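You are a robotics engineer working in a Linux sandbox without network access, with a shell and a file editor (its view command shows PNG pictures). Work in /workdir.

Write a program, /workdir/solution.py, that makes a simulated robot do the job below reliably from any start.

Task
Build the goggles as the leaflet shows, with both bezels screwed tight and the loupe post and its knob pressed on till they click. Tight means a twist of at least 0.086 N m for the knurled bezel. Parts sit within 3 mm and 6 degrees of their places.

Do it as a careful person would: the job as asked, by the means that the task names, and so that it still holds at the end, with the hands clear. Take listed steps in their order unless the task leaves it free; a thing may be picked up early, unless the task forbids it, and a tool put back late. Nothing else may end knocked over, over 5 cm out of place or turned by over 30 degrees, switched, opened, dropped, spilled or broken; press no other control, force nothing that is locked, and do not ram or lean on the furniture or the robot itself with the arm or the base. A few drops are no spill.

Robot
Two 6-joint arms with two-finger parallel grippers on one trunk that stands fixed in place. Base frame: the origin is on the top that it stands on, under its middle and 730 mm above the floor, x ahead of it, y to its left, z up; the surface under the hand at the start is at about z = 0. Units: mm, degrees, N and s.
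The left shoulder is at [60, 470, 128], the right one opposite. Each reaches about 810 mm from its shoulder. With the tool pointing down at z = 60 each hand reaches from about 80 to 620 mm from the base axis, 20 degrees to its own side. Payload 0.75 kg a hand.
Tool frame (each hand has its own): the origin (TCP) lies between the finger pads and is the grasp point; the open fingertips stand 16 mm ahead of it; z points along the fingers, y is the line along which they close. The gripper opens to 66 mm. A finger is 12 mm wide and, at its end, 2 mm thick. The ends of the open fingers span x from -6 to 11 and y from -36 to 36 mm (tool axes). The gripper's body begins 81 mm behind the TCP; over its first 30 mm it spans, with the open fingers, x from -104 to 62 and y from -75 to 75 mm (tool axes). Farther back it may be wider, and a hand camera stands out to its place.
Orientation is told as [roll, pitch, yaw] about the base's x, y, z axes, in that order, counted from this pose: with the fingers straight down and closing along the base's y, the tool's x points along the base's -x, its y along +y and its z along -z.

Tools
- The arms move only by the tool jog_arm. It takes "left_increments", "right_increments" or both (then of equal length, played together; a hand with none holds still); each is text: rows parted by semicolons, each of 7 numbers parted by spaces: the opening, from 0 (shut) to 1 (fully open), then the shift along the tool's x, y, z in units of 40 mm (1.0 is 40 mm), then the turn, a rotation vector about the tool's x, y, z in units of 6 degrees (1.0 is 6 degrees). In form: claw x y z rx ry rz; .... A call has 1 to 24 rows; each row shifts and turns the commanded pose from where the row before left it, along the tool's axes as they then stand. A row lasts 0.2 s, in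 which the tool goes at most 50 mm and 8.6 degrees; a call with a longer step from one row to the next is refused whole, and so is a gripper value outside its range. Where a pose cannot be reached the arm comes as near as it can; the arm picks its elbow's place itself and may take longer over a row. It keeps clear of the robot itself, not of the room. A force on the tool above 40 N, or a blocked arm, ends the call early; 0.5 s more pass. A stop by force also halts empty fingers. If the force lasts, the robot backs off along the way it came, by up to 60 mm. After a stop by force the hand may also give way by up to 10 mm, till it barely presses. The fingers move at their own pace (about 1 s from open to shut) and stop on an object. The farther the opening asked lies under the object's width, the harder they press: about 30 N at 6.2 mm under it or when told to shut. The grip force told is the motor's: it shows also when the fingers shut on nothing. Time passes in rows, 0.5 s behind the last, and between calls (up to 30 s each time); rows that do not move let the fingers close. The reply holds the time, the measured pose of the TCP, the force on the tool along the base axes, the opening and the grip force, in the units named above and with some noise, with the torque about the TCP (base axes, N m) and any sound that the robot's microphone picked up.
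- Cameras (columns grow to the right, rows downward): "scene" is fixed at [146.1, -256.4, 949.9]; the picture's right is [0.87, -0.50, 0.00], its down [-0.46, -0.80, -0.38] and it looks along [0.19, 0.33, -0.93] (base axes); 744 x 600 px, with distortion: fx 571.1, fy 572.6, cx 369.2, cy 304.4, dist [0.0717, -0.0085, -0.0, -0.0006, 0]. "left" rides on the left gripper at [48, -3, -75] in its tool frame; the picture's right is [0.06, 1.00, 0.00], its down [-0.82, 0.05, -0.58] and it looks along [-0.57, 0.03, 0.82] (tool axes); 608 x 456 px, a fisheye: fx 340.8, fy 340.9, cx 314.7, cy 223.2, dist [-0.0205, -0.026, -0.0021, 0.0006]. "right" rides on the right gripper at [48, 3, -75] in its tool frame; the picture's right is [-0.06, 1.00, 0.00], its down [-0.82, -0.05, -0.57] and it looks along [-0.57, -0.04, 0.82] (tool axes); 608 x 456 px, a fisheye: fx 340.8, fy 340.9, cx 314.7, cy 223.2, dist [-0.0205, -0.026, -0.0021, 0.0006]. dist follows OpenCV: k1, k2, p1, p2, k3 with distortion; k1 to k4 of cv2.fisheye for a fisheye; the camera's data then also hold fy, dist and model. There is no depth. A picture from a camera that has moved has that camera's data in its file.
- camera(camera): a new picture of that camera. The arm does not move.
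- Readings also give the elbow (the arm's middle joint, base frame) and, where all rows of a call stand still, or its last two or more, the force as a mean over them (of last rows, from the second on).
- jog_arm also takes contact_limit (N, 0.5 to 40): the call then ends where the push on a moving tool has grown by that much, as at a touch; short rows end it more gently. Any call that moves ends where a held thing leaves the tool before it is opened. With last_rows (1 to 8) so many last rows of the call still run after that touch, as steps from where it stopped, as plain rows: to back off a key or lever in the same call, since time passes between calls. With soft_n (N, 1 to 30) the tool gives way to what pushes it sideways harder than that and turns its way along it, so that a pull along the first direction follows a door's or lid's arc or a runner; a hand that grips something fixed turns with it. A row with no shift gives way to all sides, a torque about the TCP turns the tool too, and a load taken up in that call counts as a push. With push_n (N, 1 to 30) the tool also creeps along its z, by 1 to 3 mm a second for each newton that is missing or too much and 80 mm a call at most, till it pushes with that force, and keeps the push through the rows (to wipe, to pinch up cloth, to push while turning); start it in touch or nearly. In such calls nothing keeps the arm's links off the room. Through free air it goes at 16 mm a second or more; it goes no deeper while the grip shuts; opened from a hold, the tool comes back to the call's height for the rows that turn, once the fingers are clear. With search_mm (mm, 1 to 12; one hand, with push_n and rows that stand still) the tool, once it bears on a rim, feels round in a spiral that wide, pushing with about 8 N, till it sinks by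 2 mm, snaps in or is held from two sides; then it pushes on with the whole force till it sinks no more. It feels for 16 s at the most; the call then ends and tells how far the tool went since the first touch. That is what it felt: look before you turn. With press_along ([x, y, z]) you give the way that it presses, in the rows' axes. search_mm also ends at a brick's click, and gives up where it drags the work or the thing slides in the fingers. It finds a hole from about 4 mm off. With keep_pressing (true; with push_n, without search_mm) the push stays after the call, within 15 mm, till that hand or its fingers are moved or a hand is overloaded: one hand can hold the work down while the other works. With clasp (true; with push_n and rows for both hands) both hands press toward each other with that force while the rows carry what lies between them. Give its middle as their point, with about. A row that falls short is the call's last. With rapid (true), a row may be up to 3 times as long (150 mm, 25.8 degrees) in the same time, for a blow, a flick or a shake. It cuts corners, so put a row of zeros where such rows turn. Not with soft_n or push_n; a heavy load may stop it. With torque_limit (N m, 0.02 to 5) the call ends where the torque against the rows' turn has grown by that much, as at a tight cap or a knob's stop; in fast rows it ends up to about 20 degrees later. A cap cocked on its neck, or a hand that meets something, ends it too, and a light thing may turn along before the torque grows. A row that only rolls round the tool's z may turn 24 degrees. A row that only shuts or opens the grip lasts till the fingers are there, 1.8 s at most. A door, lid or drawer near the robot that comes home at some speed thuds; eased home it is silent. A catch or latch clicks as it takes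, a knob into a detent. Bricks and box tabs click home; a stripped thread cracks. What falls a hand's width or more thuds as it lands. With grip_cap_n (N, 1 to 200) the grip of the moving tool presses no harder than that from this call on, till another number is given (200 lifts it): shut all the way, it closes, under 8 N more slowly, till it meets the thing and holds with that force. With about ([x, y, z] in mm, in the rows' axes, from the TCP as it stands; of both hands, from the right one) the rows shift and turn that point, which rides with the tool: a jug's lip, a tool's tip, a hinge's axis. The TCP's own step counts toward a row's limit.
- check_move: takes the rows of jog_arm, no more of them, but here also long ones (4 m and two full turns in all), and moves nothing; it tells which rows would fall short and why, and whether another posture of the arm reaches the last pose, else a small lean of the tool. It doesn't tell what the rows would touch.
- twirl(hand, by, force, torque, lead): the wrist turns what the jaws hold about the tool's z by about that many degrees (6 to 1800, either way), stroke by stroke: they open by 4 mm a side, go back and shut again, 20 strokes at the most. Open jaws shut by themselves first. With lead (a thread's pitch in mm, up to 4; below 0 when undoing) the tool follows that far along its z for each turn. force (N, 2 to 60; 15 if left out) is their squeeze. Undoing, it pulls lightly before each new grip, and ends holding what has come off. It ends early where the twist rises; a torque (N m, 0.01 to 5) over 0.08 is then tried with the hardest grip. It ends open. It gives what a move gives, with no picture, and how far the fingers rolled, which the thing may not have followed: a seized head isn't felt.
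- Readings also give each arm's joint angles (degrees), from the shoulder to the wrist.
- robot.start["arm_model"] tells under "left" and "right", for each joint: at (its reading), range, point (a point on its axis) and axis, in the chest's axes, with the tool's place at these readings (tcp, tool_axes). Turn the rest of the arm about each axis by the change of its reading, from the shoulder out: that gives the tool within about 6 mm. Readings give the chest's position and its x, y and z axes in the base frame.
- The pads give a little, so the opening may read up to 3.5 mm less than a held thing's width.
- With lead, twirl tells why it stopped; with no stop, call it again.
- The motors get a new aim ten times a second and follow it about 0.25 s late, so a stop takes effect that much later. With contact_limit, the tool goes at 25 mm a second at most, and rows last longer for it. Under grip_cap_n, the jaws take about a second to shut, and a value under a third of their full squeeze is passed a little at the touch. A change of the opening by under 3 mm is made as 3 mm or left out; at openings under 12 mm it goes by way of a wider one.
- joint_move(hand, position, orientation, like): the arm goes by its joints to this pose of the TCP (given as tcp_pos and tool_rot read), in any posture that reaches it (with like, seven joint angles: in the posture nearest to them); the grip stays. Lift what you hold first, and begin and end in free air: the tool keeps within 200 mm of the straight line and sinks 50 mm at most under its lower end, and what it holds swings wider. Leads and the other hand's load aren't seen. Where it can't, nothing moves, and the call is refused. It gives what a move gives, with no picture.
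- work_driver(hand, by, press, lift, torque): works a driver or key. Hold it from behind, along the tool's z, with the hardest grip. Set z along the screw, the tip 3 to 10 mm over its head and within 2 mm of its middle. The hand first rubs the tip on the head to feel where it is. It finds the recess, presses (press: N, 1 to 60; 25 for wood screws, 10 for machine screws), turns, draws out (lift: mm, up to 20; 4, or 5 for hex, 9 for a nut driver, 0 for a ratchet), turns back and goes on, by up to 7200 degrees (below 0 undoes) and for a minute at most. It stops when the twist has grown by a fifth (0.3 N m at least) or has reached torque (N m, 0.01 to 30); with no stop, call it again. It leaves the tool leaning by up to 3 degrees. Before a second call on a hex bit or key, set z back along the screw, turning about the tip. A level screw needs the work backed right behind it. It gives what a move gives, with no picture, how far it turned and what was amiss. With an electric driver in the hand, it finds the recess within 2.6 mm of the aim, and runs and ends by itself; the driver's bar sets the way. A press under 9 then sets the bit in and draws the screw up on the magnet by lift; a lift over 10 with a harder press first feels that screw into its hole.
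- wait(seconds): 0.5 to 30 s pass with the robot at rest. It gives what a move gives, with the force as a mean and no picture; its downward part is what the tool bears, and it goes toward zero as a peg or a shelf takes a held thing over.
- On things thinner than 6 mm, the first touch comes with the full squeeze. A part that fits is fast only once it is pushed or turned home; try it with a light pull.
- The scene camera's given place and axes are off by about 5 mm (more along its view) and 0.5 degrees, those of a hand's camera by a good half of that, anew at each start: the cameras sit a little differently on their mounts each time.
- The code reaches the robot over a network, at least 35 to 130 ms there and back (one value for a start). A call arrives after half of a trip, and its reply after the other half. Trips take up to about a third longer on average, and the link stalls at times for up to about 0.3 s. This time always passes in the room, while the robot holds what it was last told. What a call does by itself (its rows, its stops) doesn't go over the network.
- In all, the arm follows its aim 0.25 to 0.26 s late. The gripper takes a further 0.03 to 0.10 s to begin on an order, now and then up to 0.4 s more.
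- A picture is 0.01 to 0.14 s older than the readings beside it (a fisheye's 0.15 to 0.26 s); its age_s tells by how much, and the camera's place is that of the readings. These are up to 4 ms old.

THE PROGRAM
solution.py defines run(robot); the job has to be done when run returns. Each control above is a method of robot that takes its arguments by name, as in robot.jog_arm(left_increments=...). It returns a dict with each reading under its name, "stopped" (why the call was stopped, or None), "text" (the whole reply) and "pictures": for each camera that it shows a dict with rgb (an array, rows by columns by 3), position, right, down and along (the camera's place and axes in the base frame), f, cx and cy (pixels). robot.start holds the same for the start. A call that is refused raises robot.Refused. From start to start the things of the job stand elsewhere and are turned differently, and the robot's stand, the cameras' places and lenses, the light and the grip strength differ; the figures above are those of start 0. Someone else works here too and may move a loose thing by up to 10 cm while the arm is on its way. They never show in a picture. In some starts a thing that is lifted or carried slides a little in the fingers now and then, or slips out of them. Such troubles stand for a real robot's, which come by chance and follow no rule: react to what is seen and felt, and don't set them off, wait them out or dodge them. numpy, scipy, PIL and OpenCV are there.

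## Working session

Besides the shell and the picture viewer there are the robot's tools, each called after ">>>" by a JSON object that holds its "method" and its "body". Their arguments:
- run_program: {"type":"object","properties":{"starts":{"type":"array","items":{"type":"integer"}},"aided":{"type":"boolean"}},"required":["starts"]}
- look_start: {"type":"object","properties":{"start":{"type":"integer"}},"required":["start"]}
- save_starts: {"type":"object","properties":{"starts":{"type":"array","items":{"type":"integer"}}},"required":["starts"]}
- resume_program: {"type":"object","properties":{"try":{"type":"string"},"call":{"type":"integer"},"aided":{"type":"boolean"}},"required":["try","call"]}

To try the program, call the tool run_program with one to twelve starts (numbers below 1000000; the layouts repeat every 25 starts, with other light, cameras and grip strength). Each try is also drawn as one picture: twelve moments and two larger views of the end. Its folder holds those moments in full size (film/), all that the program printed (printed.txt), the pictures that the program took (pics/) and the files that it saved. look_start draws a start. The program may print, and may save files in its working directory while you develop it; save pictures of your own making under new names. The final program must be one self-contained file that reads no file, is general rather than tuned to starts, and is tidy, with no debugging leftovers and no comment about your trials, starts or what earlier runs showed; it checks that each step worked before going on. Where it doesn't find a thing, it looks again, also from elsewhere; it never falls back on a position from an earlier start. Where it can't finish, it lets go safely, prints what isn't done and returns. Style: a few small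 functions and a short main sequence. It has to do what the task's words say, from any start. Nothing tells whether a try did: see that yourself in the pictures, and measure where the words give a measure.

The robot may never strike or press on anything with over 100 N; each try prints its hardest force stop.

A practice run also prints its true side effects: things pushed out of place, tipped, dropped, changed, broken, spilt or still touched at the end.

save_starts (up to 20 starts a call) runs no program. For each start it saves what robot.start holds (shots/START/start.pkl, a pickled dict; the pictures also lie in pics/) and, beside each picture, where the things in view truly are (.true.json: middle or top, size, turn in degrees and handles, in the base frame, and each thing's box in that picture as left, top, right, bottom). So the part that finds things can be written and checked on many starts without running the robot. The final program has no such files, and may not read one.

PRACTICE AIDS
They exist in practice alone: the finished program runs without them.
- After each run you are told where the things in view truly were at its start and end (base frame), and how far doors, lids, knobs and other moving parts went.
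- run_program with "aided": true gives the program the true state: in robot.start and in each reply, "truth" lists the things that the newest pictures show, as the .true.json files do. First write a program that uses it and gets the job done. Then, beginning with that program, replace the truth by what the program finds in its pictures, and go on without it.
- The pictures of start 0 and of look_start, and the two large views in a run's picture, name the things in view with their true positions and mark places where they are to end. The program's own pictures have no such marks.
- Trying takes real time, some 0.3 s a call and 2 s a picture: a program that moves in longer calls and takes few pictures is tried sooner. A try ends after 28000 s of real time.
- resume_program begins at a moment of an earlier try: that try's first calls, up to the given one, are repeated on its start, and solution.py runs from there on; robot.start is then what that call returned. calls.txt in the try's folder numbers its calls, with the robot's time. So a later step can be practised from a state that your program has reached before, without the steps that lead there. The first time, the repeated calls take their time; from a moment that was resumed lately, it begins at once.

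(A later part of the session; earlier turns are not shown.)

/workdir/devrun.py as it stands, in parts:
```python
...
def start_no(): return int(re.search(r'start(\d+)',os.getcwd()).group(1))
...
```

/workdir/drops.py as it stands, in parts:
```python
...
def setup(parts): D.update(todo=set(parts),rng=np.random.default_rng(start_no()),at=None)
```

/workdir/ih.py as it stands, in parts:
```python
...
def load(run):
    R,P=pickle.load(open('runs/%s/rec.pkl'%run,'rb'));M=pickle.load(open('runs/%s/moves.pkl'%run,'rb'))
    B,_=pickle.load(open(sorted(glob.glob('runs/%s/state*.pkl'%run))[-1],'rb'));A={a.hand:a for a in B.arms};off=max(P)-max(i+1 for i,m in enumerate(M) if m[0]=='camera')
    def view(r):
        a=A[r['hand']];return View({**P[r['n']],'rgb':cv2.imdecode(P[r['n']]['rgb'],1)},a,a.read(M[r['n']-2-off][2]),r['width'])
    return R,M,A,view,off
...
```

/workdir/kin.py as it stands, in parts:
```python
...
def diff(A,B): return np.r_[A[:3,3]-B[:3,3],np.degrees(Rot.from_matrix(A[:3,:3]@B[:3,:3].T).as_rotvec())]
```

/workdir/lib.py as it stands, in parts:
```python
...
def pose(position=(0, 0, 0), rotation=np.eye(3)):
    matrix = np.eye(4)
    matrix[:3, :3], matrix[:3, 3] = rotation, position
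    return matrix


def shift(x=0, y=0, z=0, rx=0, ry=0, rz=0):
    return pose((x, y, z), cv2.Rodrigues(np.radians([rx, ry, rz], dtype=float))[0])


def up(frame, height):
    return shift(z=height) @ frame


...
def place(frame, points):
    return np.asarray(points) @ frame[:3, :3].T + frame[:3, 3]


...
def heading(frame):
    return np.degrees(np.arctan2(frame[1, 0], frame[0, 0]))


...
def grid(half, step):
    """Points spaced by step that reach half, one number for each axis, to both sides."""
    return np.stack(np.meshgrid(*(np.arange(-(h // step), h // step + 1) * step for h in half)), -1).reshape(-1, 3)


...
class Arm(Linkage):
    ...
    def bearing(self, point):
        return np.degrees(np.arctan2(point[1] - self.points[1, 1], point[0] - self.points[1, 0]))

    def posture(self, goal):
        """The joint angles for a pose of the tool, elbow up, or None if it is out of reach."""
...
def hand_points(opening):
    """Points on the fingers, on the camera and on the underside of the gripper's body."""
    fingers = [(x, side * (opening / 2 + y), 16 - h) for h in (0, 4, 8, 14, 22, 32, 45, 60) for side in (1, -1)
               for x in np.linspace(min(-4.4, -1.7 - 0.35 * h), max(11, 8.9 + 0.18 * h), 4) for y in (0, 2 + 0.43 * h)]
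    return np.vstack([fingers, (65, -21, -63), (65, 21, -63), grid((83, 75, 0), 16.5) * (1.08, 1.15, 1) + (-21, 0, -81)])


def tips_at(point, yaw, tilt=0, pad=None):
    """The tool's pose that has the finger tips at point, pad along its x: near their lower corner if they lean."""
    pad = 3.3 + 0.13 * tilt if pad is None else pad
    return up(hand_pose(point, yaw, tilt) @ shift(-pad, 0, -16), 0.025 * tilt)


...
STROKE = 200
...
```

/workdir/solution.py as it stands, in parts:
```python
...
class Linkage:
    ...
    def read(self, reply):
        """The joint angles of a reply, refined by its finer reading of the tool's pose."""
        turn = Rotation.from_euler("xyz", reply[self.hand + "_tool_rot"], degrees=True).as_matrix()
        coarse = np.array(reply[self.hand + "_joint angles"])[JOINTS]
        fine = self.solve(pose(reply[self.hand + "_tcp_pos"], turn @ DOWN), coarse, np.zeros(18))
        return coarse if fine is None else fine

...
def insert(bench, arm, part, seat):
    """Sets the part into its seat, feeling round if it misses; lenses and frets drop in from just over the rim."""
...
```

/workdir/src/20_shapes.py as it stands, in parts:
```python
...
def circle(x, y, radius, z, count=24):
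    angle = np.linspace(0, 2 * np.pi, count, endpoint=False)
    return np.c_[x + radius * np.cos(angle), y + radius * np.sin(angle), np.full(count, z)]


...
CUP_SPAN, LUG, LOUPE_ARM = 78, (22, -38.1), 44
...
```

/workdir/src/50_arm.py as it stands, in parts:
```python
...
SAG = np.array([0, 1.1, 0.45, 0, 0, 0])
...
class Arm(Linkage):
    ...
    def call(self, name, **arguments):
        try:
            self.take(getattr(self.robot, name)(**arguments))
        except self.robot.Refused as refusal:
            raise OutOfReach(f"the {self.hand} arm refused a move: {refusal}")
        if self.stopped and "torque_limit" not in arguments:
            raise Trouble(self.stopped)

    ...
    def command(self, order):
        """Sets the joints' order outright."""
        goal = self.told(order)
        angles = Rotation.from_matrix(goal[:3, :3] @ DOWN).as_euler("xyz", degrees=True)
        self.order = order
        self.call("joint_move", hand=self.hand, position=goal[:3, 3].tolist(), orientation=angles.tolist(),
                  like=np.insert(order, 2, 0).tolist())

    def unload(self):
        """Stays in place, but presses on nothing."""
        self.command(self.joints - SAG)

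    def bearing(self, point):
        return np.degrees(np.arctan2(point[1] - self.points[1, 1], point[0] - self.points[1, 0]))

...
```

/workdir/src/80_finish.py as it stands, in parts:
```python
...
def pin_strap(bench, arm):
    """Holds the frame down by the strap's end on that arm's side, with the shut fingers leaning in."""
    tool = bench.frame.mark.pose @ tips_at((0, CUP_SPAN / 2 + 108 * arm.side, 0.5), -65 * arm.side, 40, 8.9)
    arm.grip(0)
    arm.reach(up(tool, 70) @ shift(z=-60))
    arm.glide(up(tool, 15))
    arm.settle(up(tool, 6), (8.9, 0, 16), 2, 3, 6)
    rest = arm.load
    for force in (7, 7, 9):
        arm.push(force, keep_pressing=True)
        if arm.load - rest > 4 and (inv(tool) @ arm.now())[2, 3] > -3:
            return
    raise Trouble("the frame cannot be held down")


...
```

View /workdir/runs/045_start55/film.png

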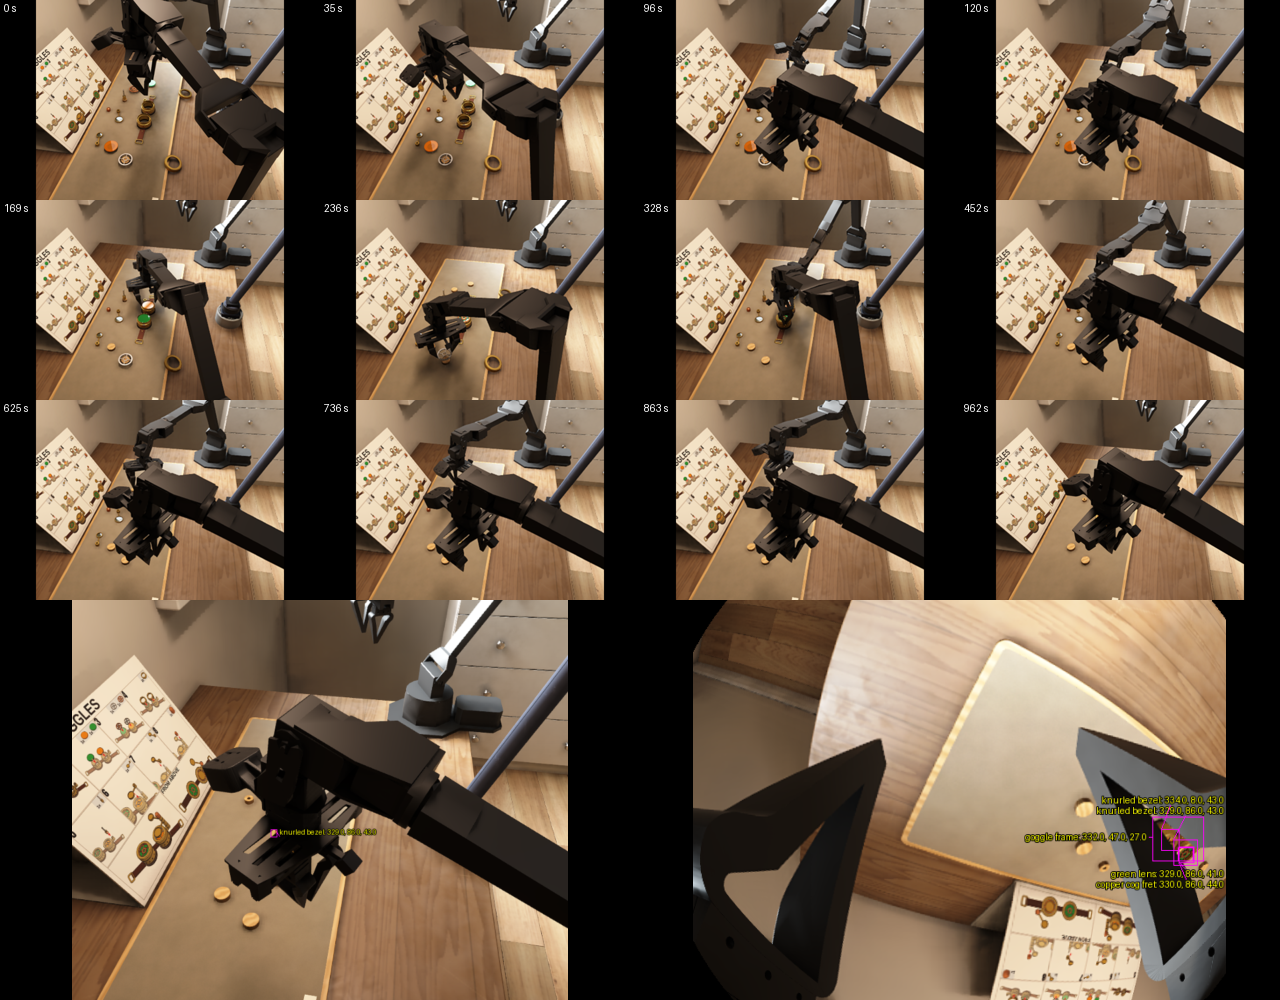

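```bash
cd /workdir; awk '$2>300 && $2<470' runs/045_start55/calls.txt | awk '{printf "%s:%s:%s ", $1,$2,$4 (NF>4?"*":"")}'; echo; awk 'NF>4' runs/045_start55/calls.txt | head; ls runs/045_start55/pics | tr '\n' ' ' | cut -c1-3000; ls runs/045_start55/film
```

```text
262:301.6:jog_arm 263:302.8:jog_arm 264:303.9:joint_move 265:305.5:jog_arm 266:307.1:jog_arm 267:309.3:joint_move 268:310.1:jog_arm 269:312.1:jog_arm 270:312.9:jog_arm 271:313.8:jog_arm 272:314.5:jog_arm 273:316.8:jog_arm 274:317.6:jog_arm 275:317.6:camera 276:319.5:jog_arm 277:320.3:jog_arm 278:321.1:jog_arm 279:322.9:jog_arm 280:327.8:jog_arm 281:330.9:jog_arm 282:331.8:jog_arm 283:332.6:jog_arm 284:337.3:jog_arm 285:340.3:jog_arm 286:341.1:jog_arm 287:341.9:jog_arm 288:346.5:jog_arm 289:349.5:jog_arm 290:350.3:jog_arm 291:351.1:jog_arm 292:351.9:jog_arm 293:356.0:jog_arm 294:357.5:jog_arm 295:360.5:jog_arm 296:362.8:joint_move 297:364.4:jog_arm 298:365.6:joint_move 299:367.2:jog_arm 300:368.0:jog_arm 301:368.8:jog_arm 302:369.6:jog_arm 303:369.7:camera 304:371.4:jog_arm 305:372.2:jog_arm 306:372.3:camera 307:374.3:jog_arm 308:375.5:jog_arm 309:376.6:joint_move 310:378.2:jog_arm 311:379.0:jog_arm 312:381.2:joint_move 313:382.0:jog_arm 314:384.0:jog_arm 315:386.3:jog_arm 316:387.1:jog_arm 317:387.2:camera 318:389.1:jog_arm 319:391.1:jog_arm 320:391.9:jog_arm 321:393.8:jog_arm 322:395.0:jog_arm 323:395.8:joint_move 324:397.8:jog_arm 325:399.6:jog_arm 326:400.6:jog_arm 327:402.3:jog_arm 328:403.1:joint_move 329:404.9:jog_arm 330:407.1:joint_move 331:407.9:jog_arm 332:408.7:jog_arm 333:408.8:camera 334:410.4:jog_arm 335:411.2:jog_arm 336:411.3:camera 337:414.4:jog_arm 338:415.6:jog_arm 339:417.5:joint_move 340:419.3:joint_move 341:421.1:jog_arm 342:421.9:jog_arm 343:422.0:camera 344:423.8:jog_arm 345:424.6:jog_arm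 346:425.4:jog_arm 347:425.5:camera 348:427.7:jog_arm 349:428.5:jog_arm 350:429.3:jog_arm 351:430.8:jog_arm 352:432.4:jog_arm 353:433.2:jog_arm 354:433.3:camera 355:434.7:jog_arm 356:438.3:jog_arm 357:439.7:jog_arm 358:440.5:jog_arm 359:440.6:camera 360:442.8:jog_arm 361:443.6:jog_arm 362:444.5:jog_arm 363:445.3:jog_arm 364:446.1:jog_arm 365:446.9:jog_arm 366:447.7:jog_arm 367:448.4:jog_arm 368:449.2:jog_arm 369:450.0:jog_arm 370:450.8:jog_arm 371:451.6:jog_arm 372:452.4:jog_arm 373:453.5:jog_arm 374:454.3:jog_arm 375:455.1:jog_arm 376:455.9:jog_arm 377:456.7:jog_arm 378:458.9:jog_arm 379:459.8:joint_move 380:461.0:jog_arm 381:462.7:jog_arm 382:463.5:jog_arm 383:464.3:jog_arm 384:464.4:camera 385:466.3:jog_arm 386:467.1:jog_arm 387:467.2:camera 388:469.2:jog_arm 
000_left.json 000_left.png 000_right.json 000_right.png 000_scene.json 000_scene.png 004_right.json 004_right.png 008_right.json 008_right.png 011_right.json 011_right.png 015_right.json 015_right.png 018_right.json 018_right.png 022_right.json 022_right.png 025_right.json 025_right.png 029_right.json 029_right.png 034_left.json 034_left.png 037_left.json 037_left.png 040_left.json 040_left.png 044_left.json 044_left.png 047_left.json 047_left.png 051_left.json 051_left.png 054_left.json 054_left.png 058_left.json 058_left.png 066_right.json 066_right.png 070_right.json 070_right.png 081_right.json 081_right.png 087_right.json 087_right.png 102_right.json 102_right.png 105_right.json 105_right.png 114_left.json 114_left.png 117_left.json 117_left.png 133_left.json 133_left.png 138_left.json 138_left.png 167_left.json 167_left.png 170_left.json 170_left.png 178_right.json 178_right.png 181_right.json 181_right.png 191_right.json 191_right.png 197_right.json 197_right.png 208_right.json 208_right.png 211_right.json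 211_right.png 219_left.json 219_left.png 223_left.json 223_left.png 232_left.json 232_left.png 237_left.json 237_left.png 247_left.json 247_left.png 250_left.json 250_left.png 257_left.json 257_left.png 260_left.json 260_left.png 267_left.json 267_left.png 273_left.json 273_left.png 290_left.json 290_left.png 293_left.json 293_left.png 308_left.json 308_left.png 342_left.json 342_left.png 345_left.json 345_left.png 357_left.json 357_left.png 374_left.json 374_left.png 377_left.json 377_left.png 384_right.json 384_right.png 388_right.json 388_right.png 396_right.json 396_right.png 401_right.json 401_right.png 427_right.json 427_right.png 430_right.json 430_right.png 445_right.json 445_right.png 493_right.json 493_right.png 496_right.json 496_right.png 502_right.json 502_right.png 505_right.json 505_right.png 512_right.json 512_right.png 517_right.json 517_right.png 543_right.json 543_right.png 546_right.json 546_right.png 554_left.json 554_left.png 558_left.json 558_left.png 564_left.json 564_left.png 569_left.json 569_left.png 591_left.json 591_left.png 594_left.json 594_left.png 600_left.json 600_left.png 603_left.json 603_left.png 609_left.json 609_left.png 616_left.json 616_left.png 639_left.json 639_left.png 642_left.json 642_left.png 651_right.json 651_right.png 654_right.json 654_right.png 661_left.json 661_left.png 666_left.json 666_left.png 678_left.json 678_left.png 683_left.json 683_left.png 720_left.json 720_left.png 723_left.json 723_left.png 752_right.json 752_right.png 755_right.json 755_right.png 762_right.json 762_right.png 766_right.json 766_right.png 772_right.json 772_right.png 775_right.json 775_right.png 788_right.json 788_right.png 812_right.json 812_right.png 815_right.json 815_right.png 821_right.json 821_right.png 824_right.json 824_right.png 831_right.json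 831_right.png 834_right.json 834_right.png 
00_0s.png
01_35s.png
02_96s.png
03_120s.png
04_169s.png
05_236s.png
06_328s.png
07_452s.png
08_625s.png
09_736s.png
10_863s.png
11_962s.png
```

```bash
cd /workdir; grep -l -E "no way" runs/*/printed.txt | tr '\n' ' '; echo; grep -c -E "cannot be held" runs/*/printed.txt | grep -v ':0' | tr '\n' ' '; echo; diff <(sed -n '/^def pin_strap/,/^def press/p' good5.py) <(sed -n '/^def pin_strap/,/^def press/p' lib.py); awk '$2>300 && $2<470' runs/045_start56/calls.txt | awk '{printf "%s:%s:%s ", $1,$2,substr($4,1,3)}'; grep -h -E "roll 200" runs/03[3-6]*/log.txt | awk '{print $5}' | sort -n | uniq -c | head -0
```

```text
runs/003_start2/printed.txt runs/004_start2/printed.txt runs/007_start11/printed.txt runs/007_start15/printed.txt runs/007_start2/printed.txt runs/038_start2002/printed.txt runs/043_start2011/printed.txt runs/045_start55/printed.txt runs/045_start56/printed.txt 
runs/037_start46/printed.txt:1 runs/043_start2009/printed.txt:1 runs/045_start55/printed.txt:1 runs/045_start59/printed.txt:1 
253:301.3:jog 254:302.5:jog 255:303.7:joi 256:305.3:jog 257:306.9:jog 258:309.2:joi 259:310.0:jog 260:312.1:jog 261:312.9:jog 262:313.7:jog 263:314.5:jog 264:316.8:jog 265:317.7:jog 266:317.8:cam 267:319.8:jog 268:321.8:jog 269:326.7:jog 270:329.7:jog 271:330.5:jog 272:331.4:jog 273:336.0:jog 274:339.0:jog 275:343.7:jog 276:346.7:jog 277:350.7:jog 278:351.9:jog 279:353.0:joi 280:354.0:jog 281:355.7:jog 282:357.2:jog 283:359.5:joi 284:361.2:jog 285:362.4:joi 286:364.1:jog 287:364.9:jog 288:365.7:jog 289:365.9:cam 290:367.5:jog 291:368.3:jog 292:368.4:cam 293:370.6:jog 294:371.8:jog 295:373.0:joi 296:374.6:jog 297:375.7:jog 298:377.9:joi 299:379.3:jog 300:381.4:jog 301:382.2:jog 302:383.1:jog 303:383.9:jog 304:386.1:jog 305:387.0:jog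 306:387.1:cam 307:389.1:jog 308:391.1:jog 309:392.9:jog 310:394.1:jog 311:395.0:joi 312:396.5:jog 313:398.3:jog 314:399.5:jog 315:401.1:jog 316:401.9:joi 317:404.2:jog 318:406.5:joi 319:407.4:jog 320:408.2:jog 321:408.3:cam 322:410.0:jog 323:410.8:jog 324:410.9:cam 325:413.4:jog 326:414.4:joi 327:416.1:jog 328:416.9:jog 329:417.8:jog 330:417.9:cam 331:419.5:jog 332:420.3:jog 333:420.5:cam 334:422.5:jog 335:423.8:jog 336:424.9:joi 337:426.6:jog 338:427.4:jog 339:429.6:joi 340:430.4:jog 341:432.5:jog 342:433.3:jog 343:434.2:jog 344:435.1:jog 345:437.3:jog 346:438.2:jog 347:438.3:cam 348:440.2:jog 349:442.3:jog 350:444.0:jog 351:445.2:jog 352:446.1:joi 353:447.6:jog 354:449.4:jog 355:450.4:jog 356:452.1:jog 357:452.9:joi 358:455.2:jog 359:457.4:joi 360:458.3:jog 361:459.1:jog 362:459.2:cam 363:460.9:jog 364:461.7:jog 365:461.8:cam 366:464.3:jog 367:465.4:joi 368:467.0:jog 369:467.8:jog 370:468.7:jog 371:468.8:cam # Notes (dev)
```

```bash
cd /workdir; export OMP_NUM_THREADS=1 OPENBLAS_NUM_THREADS=1; cat > t18.py <<'P'
from dev import *
from scipy.spatial import cKDTree
b,_=pickle.load(open(sorted(glob.glob('runs/043_start2008/state*.pkl'))[0],'rb'))
F=b.frame.mark.pose
def body():
    box=grid((83,75,15),5)+(-21,0,-96)
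    cam=grid((18,22,15),5)+(55,0,-80)
    wrist=np.vstack([circle(0,0,45,z) for z in range(-110,-260,-10)])
    return np.vstack([box,cam,wrist,hand_points(66)[:128]])
B=body()
def clear(side,yaw,tilt,y=108):
    arm,holder=b.arms if side>0 else b.arms[::-1]
    spot=np.array([0,CUP_SPAN*(side>0),30.2])
    H=F@tips_at((0,CUP_SPAN/2+y*holder.side,0.5),-yaw*holder.side,tilt,8.9)
    tree=cKDTree(place(H,B));out=[]
    for a in range(0,201,20):
        T=F@tips_at(spot,arm.bearing(place(F,spot))-heading(F)+STROKE/2-a,0,.5)
        out.append(tree.query(place(T,B))[0].min())
    j=holder.posture(H)
    return np.rint(out).astype(int),None if j is None else np.rint(j).astype(int),'low %.0f'%(place(H,B[:-128])[:,2].min()-9)
for side in (1,-1):
    for yaw,tilt in [(65,40),(65,45),(65,50),(75,40),(75,46),(85,45),(55,46)]:
        print(side,yaw,tilt,*clear(side,yaw,tilt))
P
python t18.py; grep -h -A3 -B8 "cannot be held" runs/043_start2009/log.txt | cut -c1-200; grep -h -B6 "no way" runs/038_start2002/log.txt | cut -c1-200 | head -20
```

```text
1 65 40 [30 18 17 33 19  1  1  1  9  1  0] [ 55  18 118  52   6 -57] low 24
1 65 45 [43 31 30 45 32  8  2 11 22  4  2] [ 55  18 121 -61  -9  56] low 16
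1 65 50 [56 44 43 58 45 21 11 23 35 16 11] [ 55  18 125 -33 -16  28] low 7
1 75 40 [32 25 30 44 14  2  1 11  7  2  1] [ 52  19 116  63  15 -78] low 24
1 75 46 [47 40 45 60 30 13 10 26 22 10 13] [  51   19  120   98   16 -113] low 14
1 85 45 [44 43 54 45 21 11 17 35 16 12 22] [  47   21  117   80   24 -105] low 16
1 55 46 [42 25 20 35 38  8  1  3 12  1  1] [ 59  18 122  27  -8 -21] low 14
-1 65 40 [ 1  1  3  4  1  1 11 35 22 17 26] [  43    7  135   92   12 -109] low 24
-1 65 45 [ 6  1 15 16  1  4 24 48 34 30 38] [  42    8  139  119   16 -137] low 15
-1 65 50 [15 13 28 29 11 16 36 61 46 42 51] [  41    9  141  133   23 -152] low 6
-1 75 40 [ 5  1  2 16  2  2  8 34 34 25 29] [  39    9  133   80   21 -108] low 24
-1 75 46 [18 10 17 31 12 11 23 50 49 41 44] [  37    9  136  101   25 -130] low 13
-1 85 45 [28 13 13 28 21 11 17 37 59 45 43] [  34   12  132   84   32 -124] low 15
-1 55 46 [ 1  1 13  7  1  2 28 38 25 22 37] [ 47   7 141 -22 -16  16] low 13
293  INSPECT left bezel 0.7 thru 0.17 [0.51 3.36 0.24 0.  ] [-0.21 -0.46  3.36  0.05  0.24]
303   settle 2 [-0.92  0.53  6.01] ang [ 2.55 -2.   -1.16] F 0.1
304   ! right None None ["right hand out of reach, approached as far as the arm can: row 2 (row 2: the arm can't take that pose from this posture; short by 0.0 mm and 0.0 degrees)"]
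304   push 7 went [ 0.41 -1.97 -5.13] F 1.1
305   ! right None None ["right hand out of reach, approached as far as the arm can: row 1 (row 1: the arm can't take that pose from this posture; short by 0.0 mm and 0.0 degrees)"]
305   push 7 went [-0.67  0.81 -0.18] F 0.8
306   ! right None None ["right hand out of reach, approached as far as the arm can: row 1 (row 1: the arm can't take that pose from this posture; short by 0.0 mm and 0.0 degrees)"]
306   push 9 went [ 0.15  0.04 -0.03] F 2.0
306 TROUBLE lib.Trouble: the frame cannot be held down
312 == 4 left bezel t=1010
323  see frame 0.56 moved [ 0.11  0.05 -0.04  0.08 -0.08 -0.02] own [-0.19 -0.17  0.15 -0.42  0.7 ]
323  see frame 0.65 moved [ 0.2  -0.05 -0.08 -0.01  0.01  0.19] own [ 0.07 -0.05 -0.2  -0.    0.1 ]
619 == 6 loupe post t=2033
619  LOCATE loupe post [366.2  -27.51  31.7 ]
634   study [366.2  -27.51  31.7 ] -> 0.4 [340.12 -45.42  29.91] 127.3 26s
683   search 0.4 [356.86 -42.33  41.54]
696   study [514 354  15] -> 0.25 [549.01 387.2   22.71] 120.88 15s
710   study [254 326  15] -> 0.26 [241.48 375.11  42.92] 55.81 14s
718 TROUBLE lib.Trouble: the left arm refused a move: it found no way there; nothing moved
```

```bash
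cd /workdir; export OMP_NUM_THREADS=1 OPENBLAS_NUM_THREADS=1; cat runs/037_start46/printed.txt; d(){ awk -v a=$2 -v b=$3 '{if($2>a && $2<b) printf "%s:%s%.1f ", $1,substr($4,1,3)=="jog"?"":substr($4,1,3),$2-p; p=$2}' runs/$1/calls.txt; echo; echo; }; d 045_start55 835 962; d 045_start59 430 560; python - <<'P'
from dev import *
b,_=pickle.load(open(sorted(glob.glob('runs/043_start2008/state*.pkl'))[0],'rb'))
for a in b.arms: print(a.limits.tolist())
P
grep -h -E "out of reach" runs/0{33,34,35,36,38,43}*/log.txt | sed 's/^[0-9]* *//' | sed 's/row [0-9]*//g; s/short by.*//' | sort | uniq -c
```

```text
knob: the frame cannot be held down
The goggles are built.
685:joi0.9 686:1.0 687:1.9 688:joi0.8 689:1.0 690:1.4 691:1.5 692:joi2.2 693:joi1.1 694:1.4 695:1.0 696:1.2 697:0.8 698:cam0.0 699:1.7 700:0.8 701:cam0.0 702:2.9 703:joi1.8 704:1.4 705:1.0 706:0.8 707:0.8 708:cam0.2 709:1.6 710:0.8 711:cam0.1 712:3.6 713:joi1.8 714:1.4 715:0.8 716:0.8 717:cam0.1 718:1.6 719:0.8 720:cam0.1 721:3.4 722:0.8 723:joi1.8 724:0.9 725:1.0 726:joi2.2 727:1.4 728:3.0 729:0.8 730:0.8 731:2.5 732:0.8 733:cam0.1 734:3.1 735:0.8 736:0.8 737:0.8 738:0.7 739:0.9 740:0.7 741:1.2 742:2.2 743:2.3 744:2.2 745:2.2 746:1.4 747:joi0.9 748:1.2 749:0.9 750:1.5 751:joi0.8 752:1.4 753:joi2.7 754:1.8 755:0.8 756:cam0.0 757:1.7 758:0.8 759:cam0.1 760:joi4.1 761:1.4 762:1.0 763:0.9 764:0.8 765:cam0.1 766:1.7 767:0.8 768:cam0.0 769:3.3 770:joi1.9 771:1.3 772:1.1 773:0.8 774:0.7 775:cam0.1 776:1.6 777:0.8 778:cam0.1 779:joi3.3 780:1.0 781:1.4 782:joi0.8 783:0.8 784:1.4 

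362:0.9 363:0.9 364:0.9 365:1.2 366:0.9 367:1.1 368:2.2 369:0.8 370:cam0.1 371:2.1 372:2.0 373:5.1 374:3.1 375:4.8 376:3.1 377:0.8 378:0.8 379:5.0 380:3.0 381:4.5 382:1.2 383:joi0.8 384:1.6 385:1.8 386:1.0 387:1.6 388:joi1.2 389:3.5 390:joi2.3 391:0.9 392:0.7 393:cam0.1 394:1.7 395:0.8 396:cam0.1 397:3.0 398:1.2 399:joi1.9 400:joi1.4 401:1.8 402:0.8 403:cam0.1 404:1.8 405:0.8 406:0.9 407:cam0.1 408:2.0 409:0.8 410:0.8 411:1.5 412:1.6 413:0.9 414:cam0.1 415:1.1 416:3.7 417:0.9 418:0.8 419:cam0.1 420:2.2 421:0.9 422:0.8 423:0.8 424:2.2 425:joi0.9 426:1.0 427:1.5 428:0.8 429:0.8 430:0.8 431:cam0.2 432:1.7 433:0.8 434:cam0.1 435:2.0 436:1.2 437:joi1.1 438:1.7 439:1.6 440:joi2.1 441:1.4 442:2.9 443:0.9 444:0.8 445:0.8 446:2.3 447:0.8 448:cam0.2 449:2.0 450:1.8 451:0.8 

[[-175.0, 175.0], [-104.0, 70.0], [2.0, 178.0], [-175.0, 175.0], [-105.0, 126.0], [-175.0, 175.0]]
[[-175.0, 175.0], [-104.0, 70.0], [2.0, 178.0], [-175.0, 175.0], [-105.0, 126.0], [-175.0, 175.0]]
      1 ! left None None ["left hand out of reach, approached as far as the arm can:  (: the arm can't take that pose from this posture; 
      6 ! right None None ["right hand out of reach, approached as far as the arm can:  (: the arm can't take that pose from this posture; 
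      3 ! right None None ['right hand out of reach, approached as far as the arm can:  (: joint 4 at its end (1 is at the shoulder); 
      1 TROUBLE lib.Trouble: the frame is out of reach
```

```bash
cd /workdir; export OMP_NUM_THREADS=1 OPENBLAS_NUM_THREADS=1; cat > t19.py <<'P'
from dev import *
B=[pickle.load(open(sorted(glob.glob('runs/%s/state*.pkl'%r))[0],'rb'))[0] for r in ['043_start20%02d'%k for k in range(6,12)]+['038_start200%d'%k for k in range(6)]]
for side in (-1,1):
  for yaw,tilt in [(55,40),(65,40),(75,40),(80,40),(85,40),(90,40),(80,43)]:
    J=[]
    for b in B:
        a=b.arms[side<0]
        for dz in (-3,0,3):
            T=b.frame.mark.pose@shift(rz=dz)@tips_at((0,CUP_SPAN/2+108*side,0.5),-yaw*side,tilt,8.9)
            js=[a.posture(X) for X in (up(T,70)@shift(z=-60),up(T,15),up(T,6),T,up(T,-10))]
            J.append([np.full(6,np.nan) if j is None else j for j in js])
    J=np.array(J)
    print(side,yaw,tilt,'nan',np.isnan(J[:,:,0]).sum(),'min|j5|',np.nanmin(abs(J[:,:,4]),0),'max|j4|',np.nanmax(abs(J[:,:,3])),'max|j6| %.0f'%np.nanmax(abs(J[:,:,5])),'jumps',np.nanmax(abs(np.diff(J[:,:,3],axis=1)),0))
P
python t19.py; grep -h -B3 -A2 -E "out of reach, app" runs/0{33,34,35,36,38,43}*/log.txt | cut -c1-150 | sed 's/  */ /g' | head -60
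```

```text
-1 55 40 nan 0 min|j5| [20.68  3.9   2.31  1.26  0.47] max|j4| 68.18976477670456 max|j6| 77 jumps [24.96  8.39  8.1  20.24]
-1 65 40 nan 0 min|j5| [20.87  4.2   2.75  1.85  0.56] max|j4| 75.5124719277656 max|j6| 84 jumps [28.56  8.6   7.27 17.14]
-1 75 40 nan 0 min|j5| [25.34 11.11 10.25  9.75  9.08] max|j4| 75.81119253064506 max|j6| 92 jumps [26.83  5.48  4.01  7.28]
-1 80 40 nan 0 min|j5| [28.95 15.41 14.62 14.16 13.51] max|j4| 73.73630796987624 max|j6| 96 jumps [23.9   4.19  2.97  5.25]
-1 85 40 nan 0 min|j5| [33.03 19.82 19.06 18.61 17.94] max|j4| 71.28018942088659 max|j6| 99 jumps [20.71  3.28  2.29  3.99]
-1 90 40 nan 0 min|j5| [37.37 24.26 23.5  23.04 22.34] max|j4| 68.67916525273284 max|j6| 101 jumps [17.75  2.61  1.81  3.13]
-1 80 43 nan 0 min|j5| [26.08 14.67 14.28 14.09 13.92] max|j4| 87.93745596616168 max|j6| 109 jumps [31.45  4.9   3.35  5.65]
1 55 40 nan 0 min|j5| [21.11  0.81  0.38  1.06  2.74] max|j4| 121.46506338632884 max|j6| 127 jumps [104.41 158.08 168.42 166.27]
1 65 40 nan 0 min|j5| [24.39  7.06  6.92  7.07  7.71] max|j4| 117.30420183678518 max|j6| 128 jumps [57.11 12.4   8.46 13.33]
1 75 40 nan 0 min|j5| [32.08 16.47 16.05 15.89 15.81] max|j4| 96.6858860892778 max|j6| 118 jumps [36.92  5.7   3.91  6.58]
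1 80 40 nan 0 min|j5| [36.5  21.02 20.5  20.24 19.94] max|j4| 89.93992017550278 max|j6| 117 jumps [30.29  4.34  2.99  5.08]
1 85 40 nan 0 min|j5| [40.98 25.46 24.85 24.5  24.04] max|j4| 84.27684749812943 max|j6| 117 jumps [25.17  3.42  2.35  4.02]
1 90 40 nan 0 min|j5| [45.41 29.79 29.09 28.68 28.07] max|j4| 79.32969398311269 max|j6| 117 jumps [21.14  2.75  1.89  3.24]
1 80 43 nan 0 min|j5| [35.35 22.11 21.96 21.93 22.04] max|j4| 99.70711619762648 max|j6| 128 jumps [34.14  4.31  2.88  4.76]
253 see frame 0.78 moved [-0.03 0.16 -0. -0.05 0.03 0.01] own [-0.07 0.06 0.04 -0.37 0.23]
253 INSPECT left bezel 0.71 [0.24 3.77 0.86 0. ] [-0.03 0.24 3.77 0.33 0.8 ]
265 settle 4 [1.44 0.93 4.23] ang [ 3.54 -2.63 -1.13] F 0.5
266 ! right None None ["right hand out of reach, approached as far as the arm can: row 1 (row 1: the arm can't take that pose from this posture; sho
266 push 7 went [ 0.6 -0.97 -0.55] F 1.7
267 push 7 went [ 0.23 3.66 -7.23] F 7.2
--
267 roll 200 went -137.02 Mz 0.0 -0.16 w 57.7 F -0.6
271 roll 3 went -1.34 Mz 0.01 0.22 w 57.4 F -0.1
272 stroke True
275 ! right None None ["right hand out of reach, approached as far as the arm can: row 2 (row 2: the arm can't take that pose from this posture; sho
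282 see frame 0.62 moved [ 0.48 0.06 0.08 0.06 -0.06 0.06] own [ 0.12 -0.08 -0.55 0.07 -0.23]
282 see frame 0.62 moved [ 0.22 0.08 -0.07 -0.05 0.04 -0.07] own [ 0.13 -0.29 -0.4 -0.51 0.39]
--
261 see frame 0.75 moved [-0.1 0.14 -0.06 -0.03 -0.01 0.07] own [-0.05 0.13 -0.2 -0.18 -0.03]
261 INSPECT left bezel 0.67 [0.3 4.43 1.07 0. ] [-0.15 0.26 4.43 0.74 0.78]
272 settle 3 [1.88 0.01 5.12] ang [ 3.58 -2.19 -1.21] F 1.1
273 ! right None None ["right hand out of reach, approached as far as the arm can: row 2 (row 2: the arm can't take that pose from this posture; sho
273 push 7 went [ 0.61 -0.09 -1.51] F 0.9
274 push 7 went [ 1.11 3.22 -6.13] F 7.9
--
756 ! right None snap []
756 push 18 went [-0.11 -0.19 -0.73] F 19.5
757 push 18 went [ 0.1 -0. -0. ] F 19.5
763 ! left None None ["left hand out of reach, approached as far as the arm can: row 2 (row 2: the arm can't take that pose from this posture; short
770 see frame 0.46 moved [ 0.22 0.15 0.12 -0.08 -0.03 -0.08] own [-0.59 0.17 -0.17 0.36 0.59]
770 see frame 0.48 moved [ 0.03 -0.09 0.02 -0.03 0.01 -0.03] own [-0.13 -0.36 -0.58 -0.6 0.35]
--
1361 see knob 0.52 moved [-2.35 0.36 0.34 3.9 6.27 -0.12] own [ 0.84 -0.36 0.02 -1.55 -1.3 ]
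1407 settle 42 [ 0.46 -0.73 0.98] ang [ 7.71 -4.09 2.31] F 1.4
1408 TROUBLE lib.Trouble: it is not well between the fingers
1416 ! right None None ['right hand out of reach, approached as far as the arm can: row 7 (row 7: joint 4 at its end (1 is at the shoulder); short b
1416 == 7 large loupe t=4559
1417 ! right None None ['right hand out of reach, approached as far as the arm can: row 1 (row 1: joint 4 at its end (1 is at the shoulder); short b
1427 see frame 0.61 moved [-0.18 -0.27 0.21 -0.02 0.08 0.05] own [-0.06 -0.18 0.57 -0.12 0.11]
1427 see frame 0.63 moved [ 0.13 -0.06 0.07 -0.01 -0.04 -0.03] own [ 0.15 -0.08 0.29 -0.15 -0.34]
--
293 see frame 0.63 moved [-0.01 -0.22 0.04 -0.06 0.08 -0.04] own [-0.16 -0.12 0.37 -0.49 1.03]
293 INSPECT left bezel 0.7 thru 0.17 [0.51 3.36 0.24 0. ] [-0.21 -0.46 3.36 0.05 0.24]
303 settle 2 [-0.92 0.53 6.01] ang [ 2.55 -2. -1.16] F 0.1
304 ! right None None ["right hand out of reach, approached as far as the arm can: row 2 (row 2: the arm can't take that pose from this posture; sho
304 push 7 went [ 0.41 -1.97 -5.13] F 1.1
305 ! right None None ["right hand out of reach, approached as far as the arm can: row 1 (row 1: the arm can't take that pose from this posture; sho
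305 push 7 went [-0.67 0.81 -0.18] F 0.8
306 ! right None None ["right hand out of reach, approached as far as the arm can: row 1 (row 1: the arm can't take that pose from this posture; sho
306 push 9 went [ 0.15 0.04 -0.03] F 2.0
306 TROUBLE lib.Trouble: the frame cannot be held down
--
400 roll 200 went -155.23 Mz -0.02 -0.05 w 58.2 F 0.2
401 stroke True
404 roll 3 went -0.85 Mz 0.01 0.34 w 57.5 F 0.5
408 ! right None None ['right hand out of reach, approached as far as the arm can: row 13 (row 13: joint 4 at its end (1 is at the shoulder); short 
415 see frame 0.67 moved [ 0.1 0.06 -0. 0.11 -0.01 -0.52] own [-0.02 0.08 -0.43 0.46 0.13]
415 see frame 0.64 moved [0.02 0.04 0.01 0.06 0.07 0.01] own [-0.24 0.07 -0.21 0.43 0.61]
```

```bash
cd /workdir; export OMP_NUM_THREADS=1 OPENBLAS_NUM_THREADS=1; sed -i 's|    box=grid((83,75,15),5)+(-21,0,-96)|    box=np.vstack([grid((35,75,15),5)+(0,0,-96),grid((83,22,15),5)+(-21,0,-96)])|; s|for yaw,tilt in \[.*\]:|for yaw,tilt in [(65,40),(75,40),(80,40),(80,42),(80,44),(85,42)]:|' t18.py; python t18.py; python - <<'P'
import cv2
ims=[cv2.imread('runs/045_start55/film/%s.png'%n) for n in ('06_328s','09_736s')]
print(ims[0].shape)
cv2.imwrite('pics/m.png',cv2.hconcat(ims))
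P
```

```text
1 65 40 [53 37 43 42 38 43 20 18 25 52 37] [ 55  18 118  52   6 -57] low 24
1 75 40 [52 40 44 45 39 40 22 20 24 52 40] [ 52  19 116  63  15 -78] low 24
1 80 40 [51 42 45 45 40 38 22 22 24 50 41] [ 50  20 115  63  19 -83] low 24
1 80 42 [56 47 50 50 45 43 27 27 28 56 46] [ 50  20 116  72  19 -92] low 21
1 80 44 [61 52 55 55 50 48 32 32 33 61 51] [  49   20  118   81   19 -101] low 18
1 85 42 [55 47 52 49 47 42 27 28 29 54 47] [ 48  21 115  70  23 -94] low 21
-1 65 40 [36 46 35 17 16 35 41 39 44 37 47] [  43    7  135   92   12 -109] low 24
-1 75 40 [39 47 32 20 19 33 42 42 46 39 48] [  39    9  133   80   21 -108] low 24
-1 80 40 [40 47 32 21 20 31 43 42 47 41 48] [  37   10  132   76   25 -109] low 24
-1 80 42 [45 52 35 26 26 36 48 47 52 46 53] [  36   10  133   82   26 -116] low 20
-1 80 44 [50 57 39 31 31 41 53 53 57 51 58] [  36   10  134   88   27 -122] low 17
-1 85 42 [47 51 36 27 26 35 49 48 54 47 52] [  35   11  131   77   30 -116] low 20
(400, 640, 3)
```

View /workdir/pics/m.png

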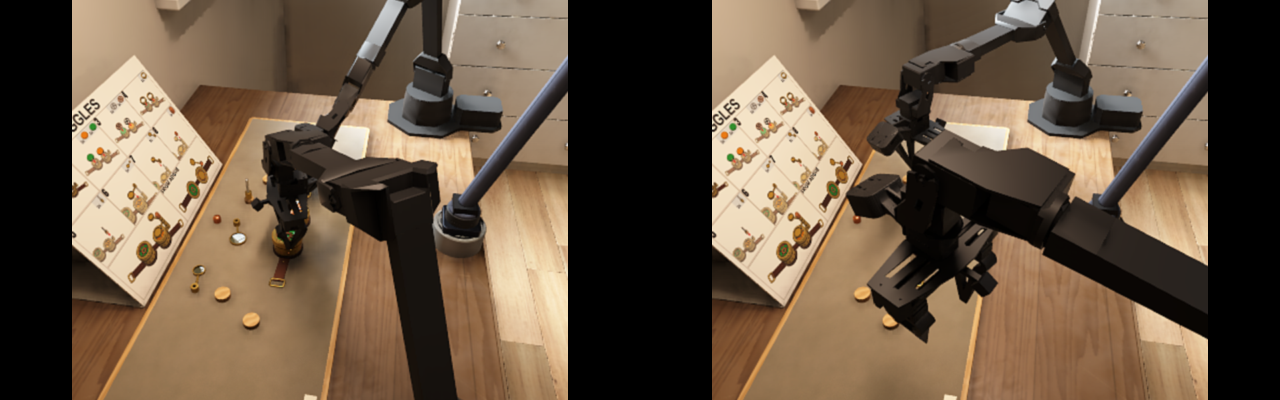

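```bash
cd /workdir; python - <<'P'
s=open('src/50_arm.py').read()
old='''        self.order = order
        self.call("joint_move", hand=self.hand, position=goal[:3, 3].tolist(), orientation=angles.tolist(),
                  like=np.insert(order, 2, 0).tolist())

    def unload(self):
        """Stays in place, but presses on nothing."""
        self.command(self.joints - SAG)
'''
new='''        self.call("joint_move", hand=self.hand, position=goal[:3, 3].tolist(), orientation=angles.tolist(),
                  like=np.insert(order, 2, 0).tolist())
        self.order = order

    def unload(self):
        """Stays in place, but presses on nothing; close to the other hand, the robot may refuse that."""
        with suppress(OutOfReach):
            self.command(self.joints - SAG)
'''
assert old in s
open('src/50_arm.py','w').write(s.replace(old,new))
s=open('src/80_finish.py').read()
old="-65 * arm.side, 40, 8.9)"
assert old in s
open('src/80_finish.py','w').write(s.replace(old,"-80 * arm.side, 40, 8.9)"))
P
./build.sh; cat > stub.py <<'P'
import sys
sys.path.insert(0,'/workdir')
import devrun,drops
def run(robot):
    n=devrun.start_no()
    drops.setup([7,8,9] if n>=2000 else [])
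    devrun.run(robot)
P
cp stub.py solution.py
```

```text
(no output)
```

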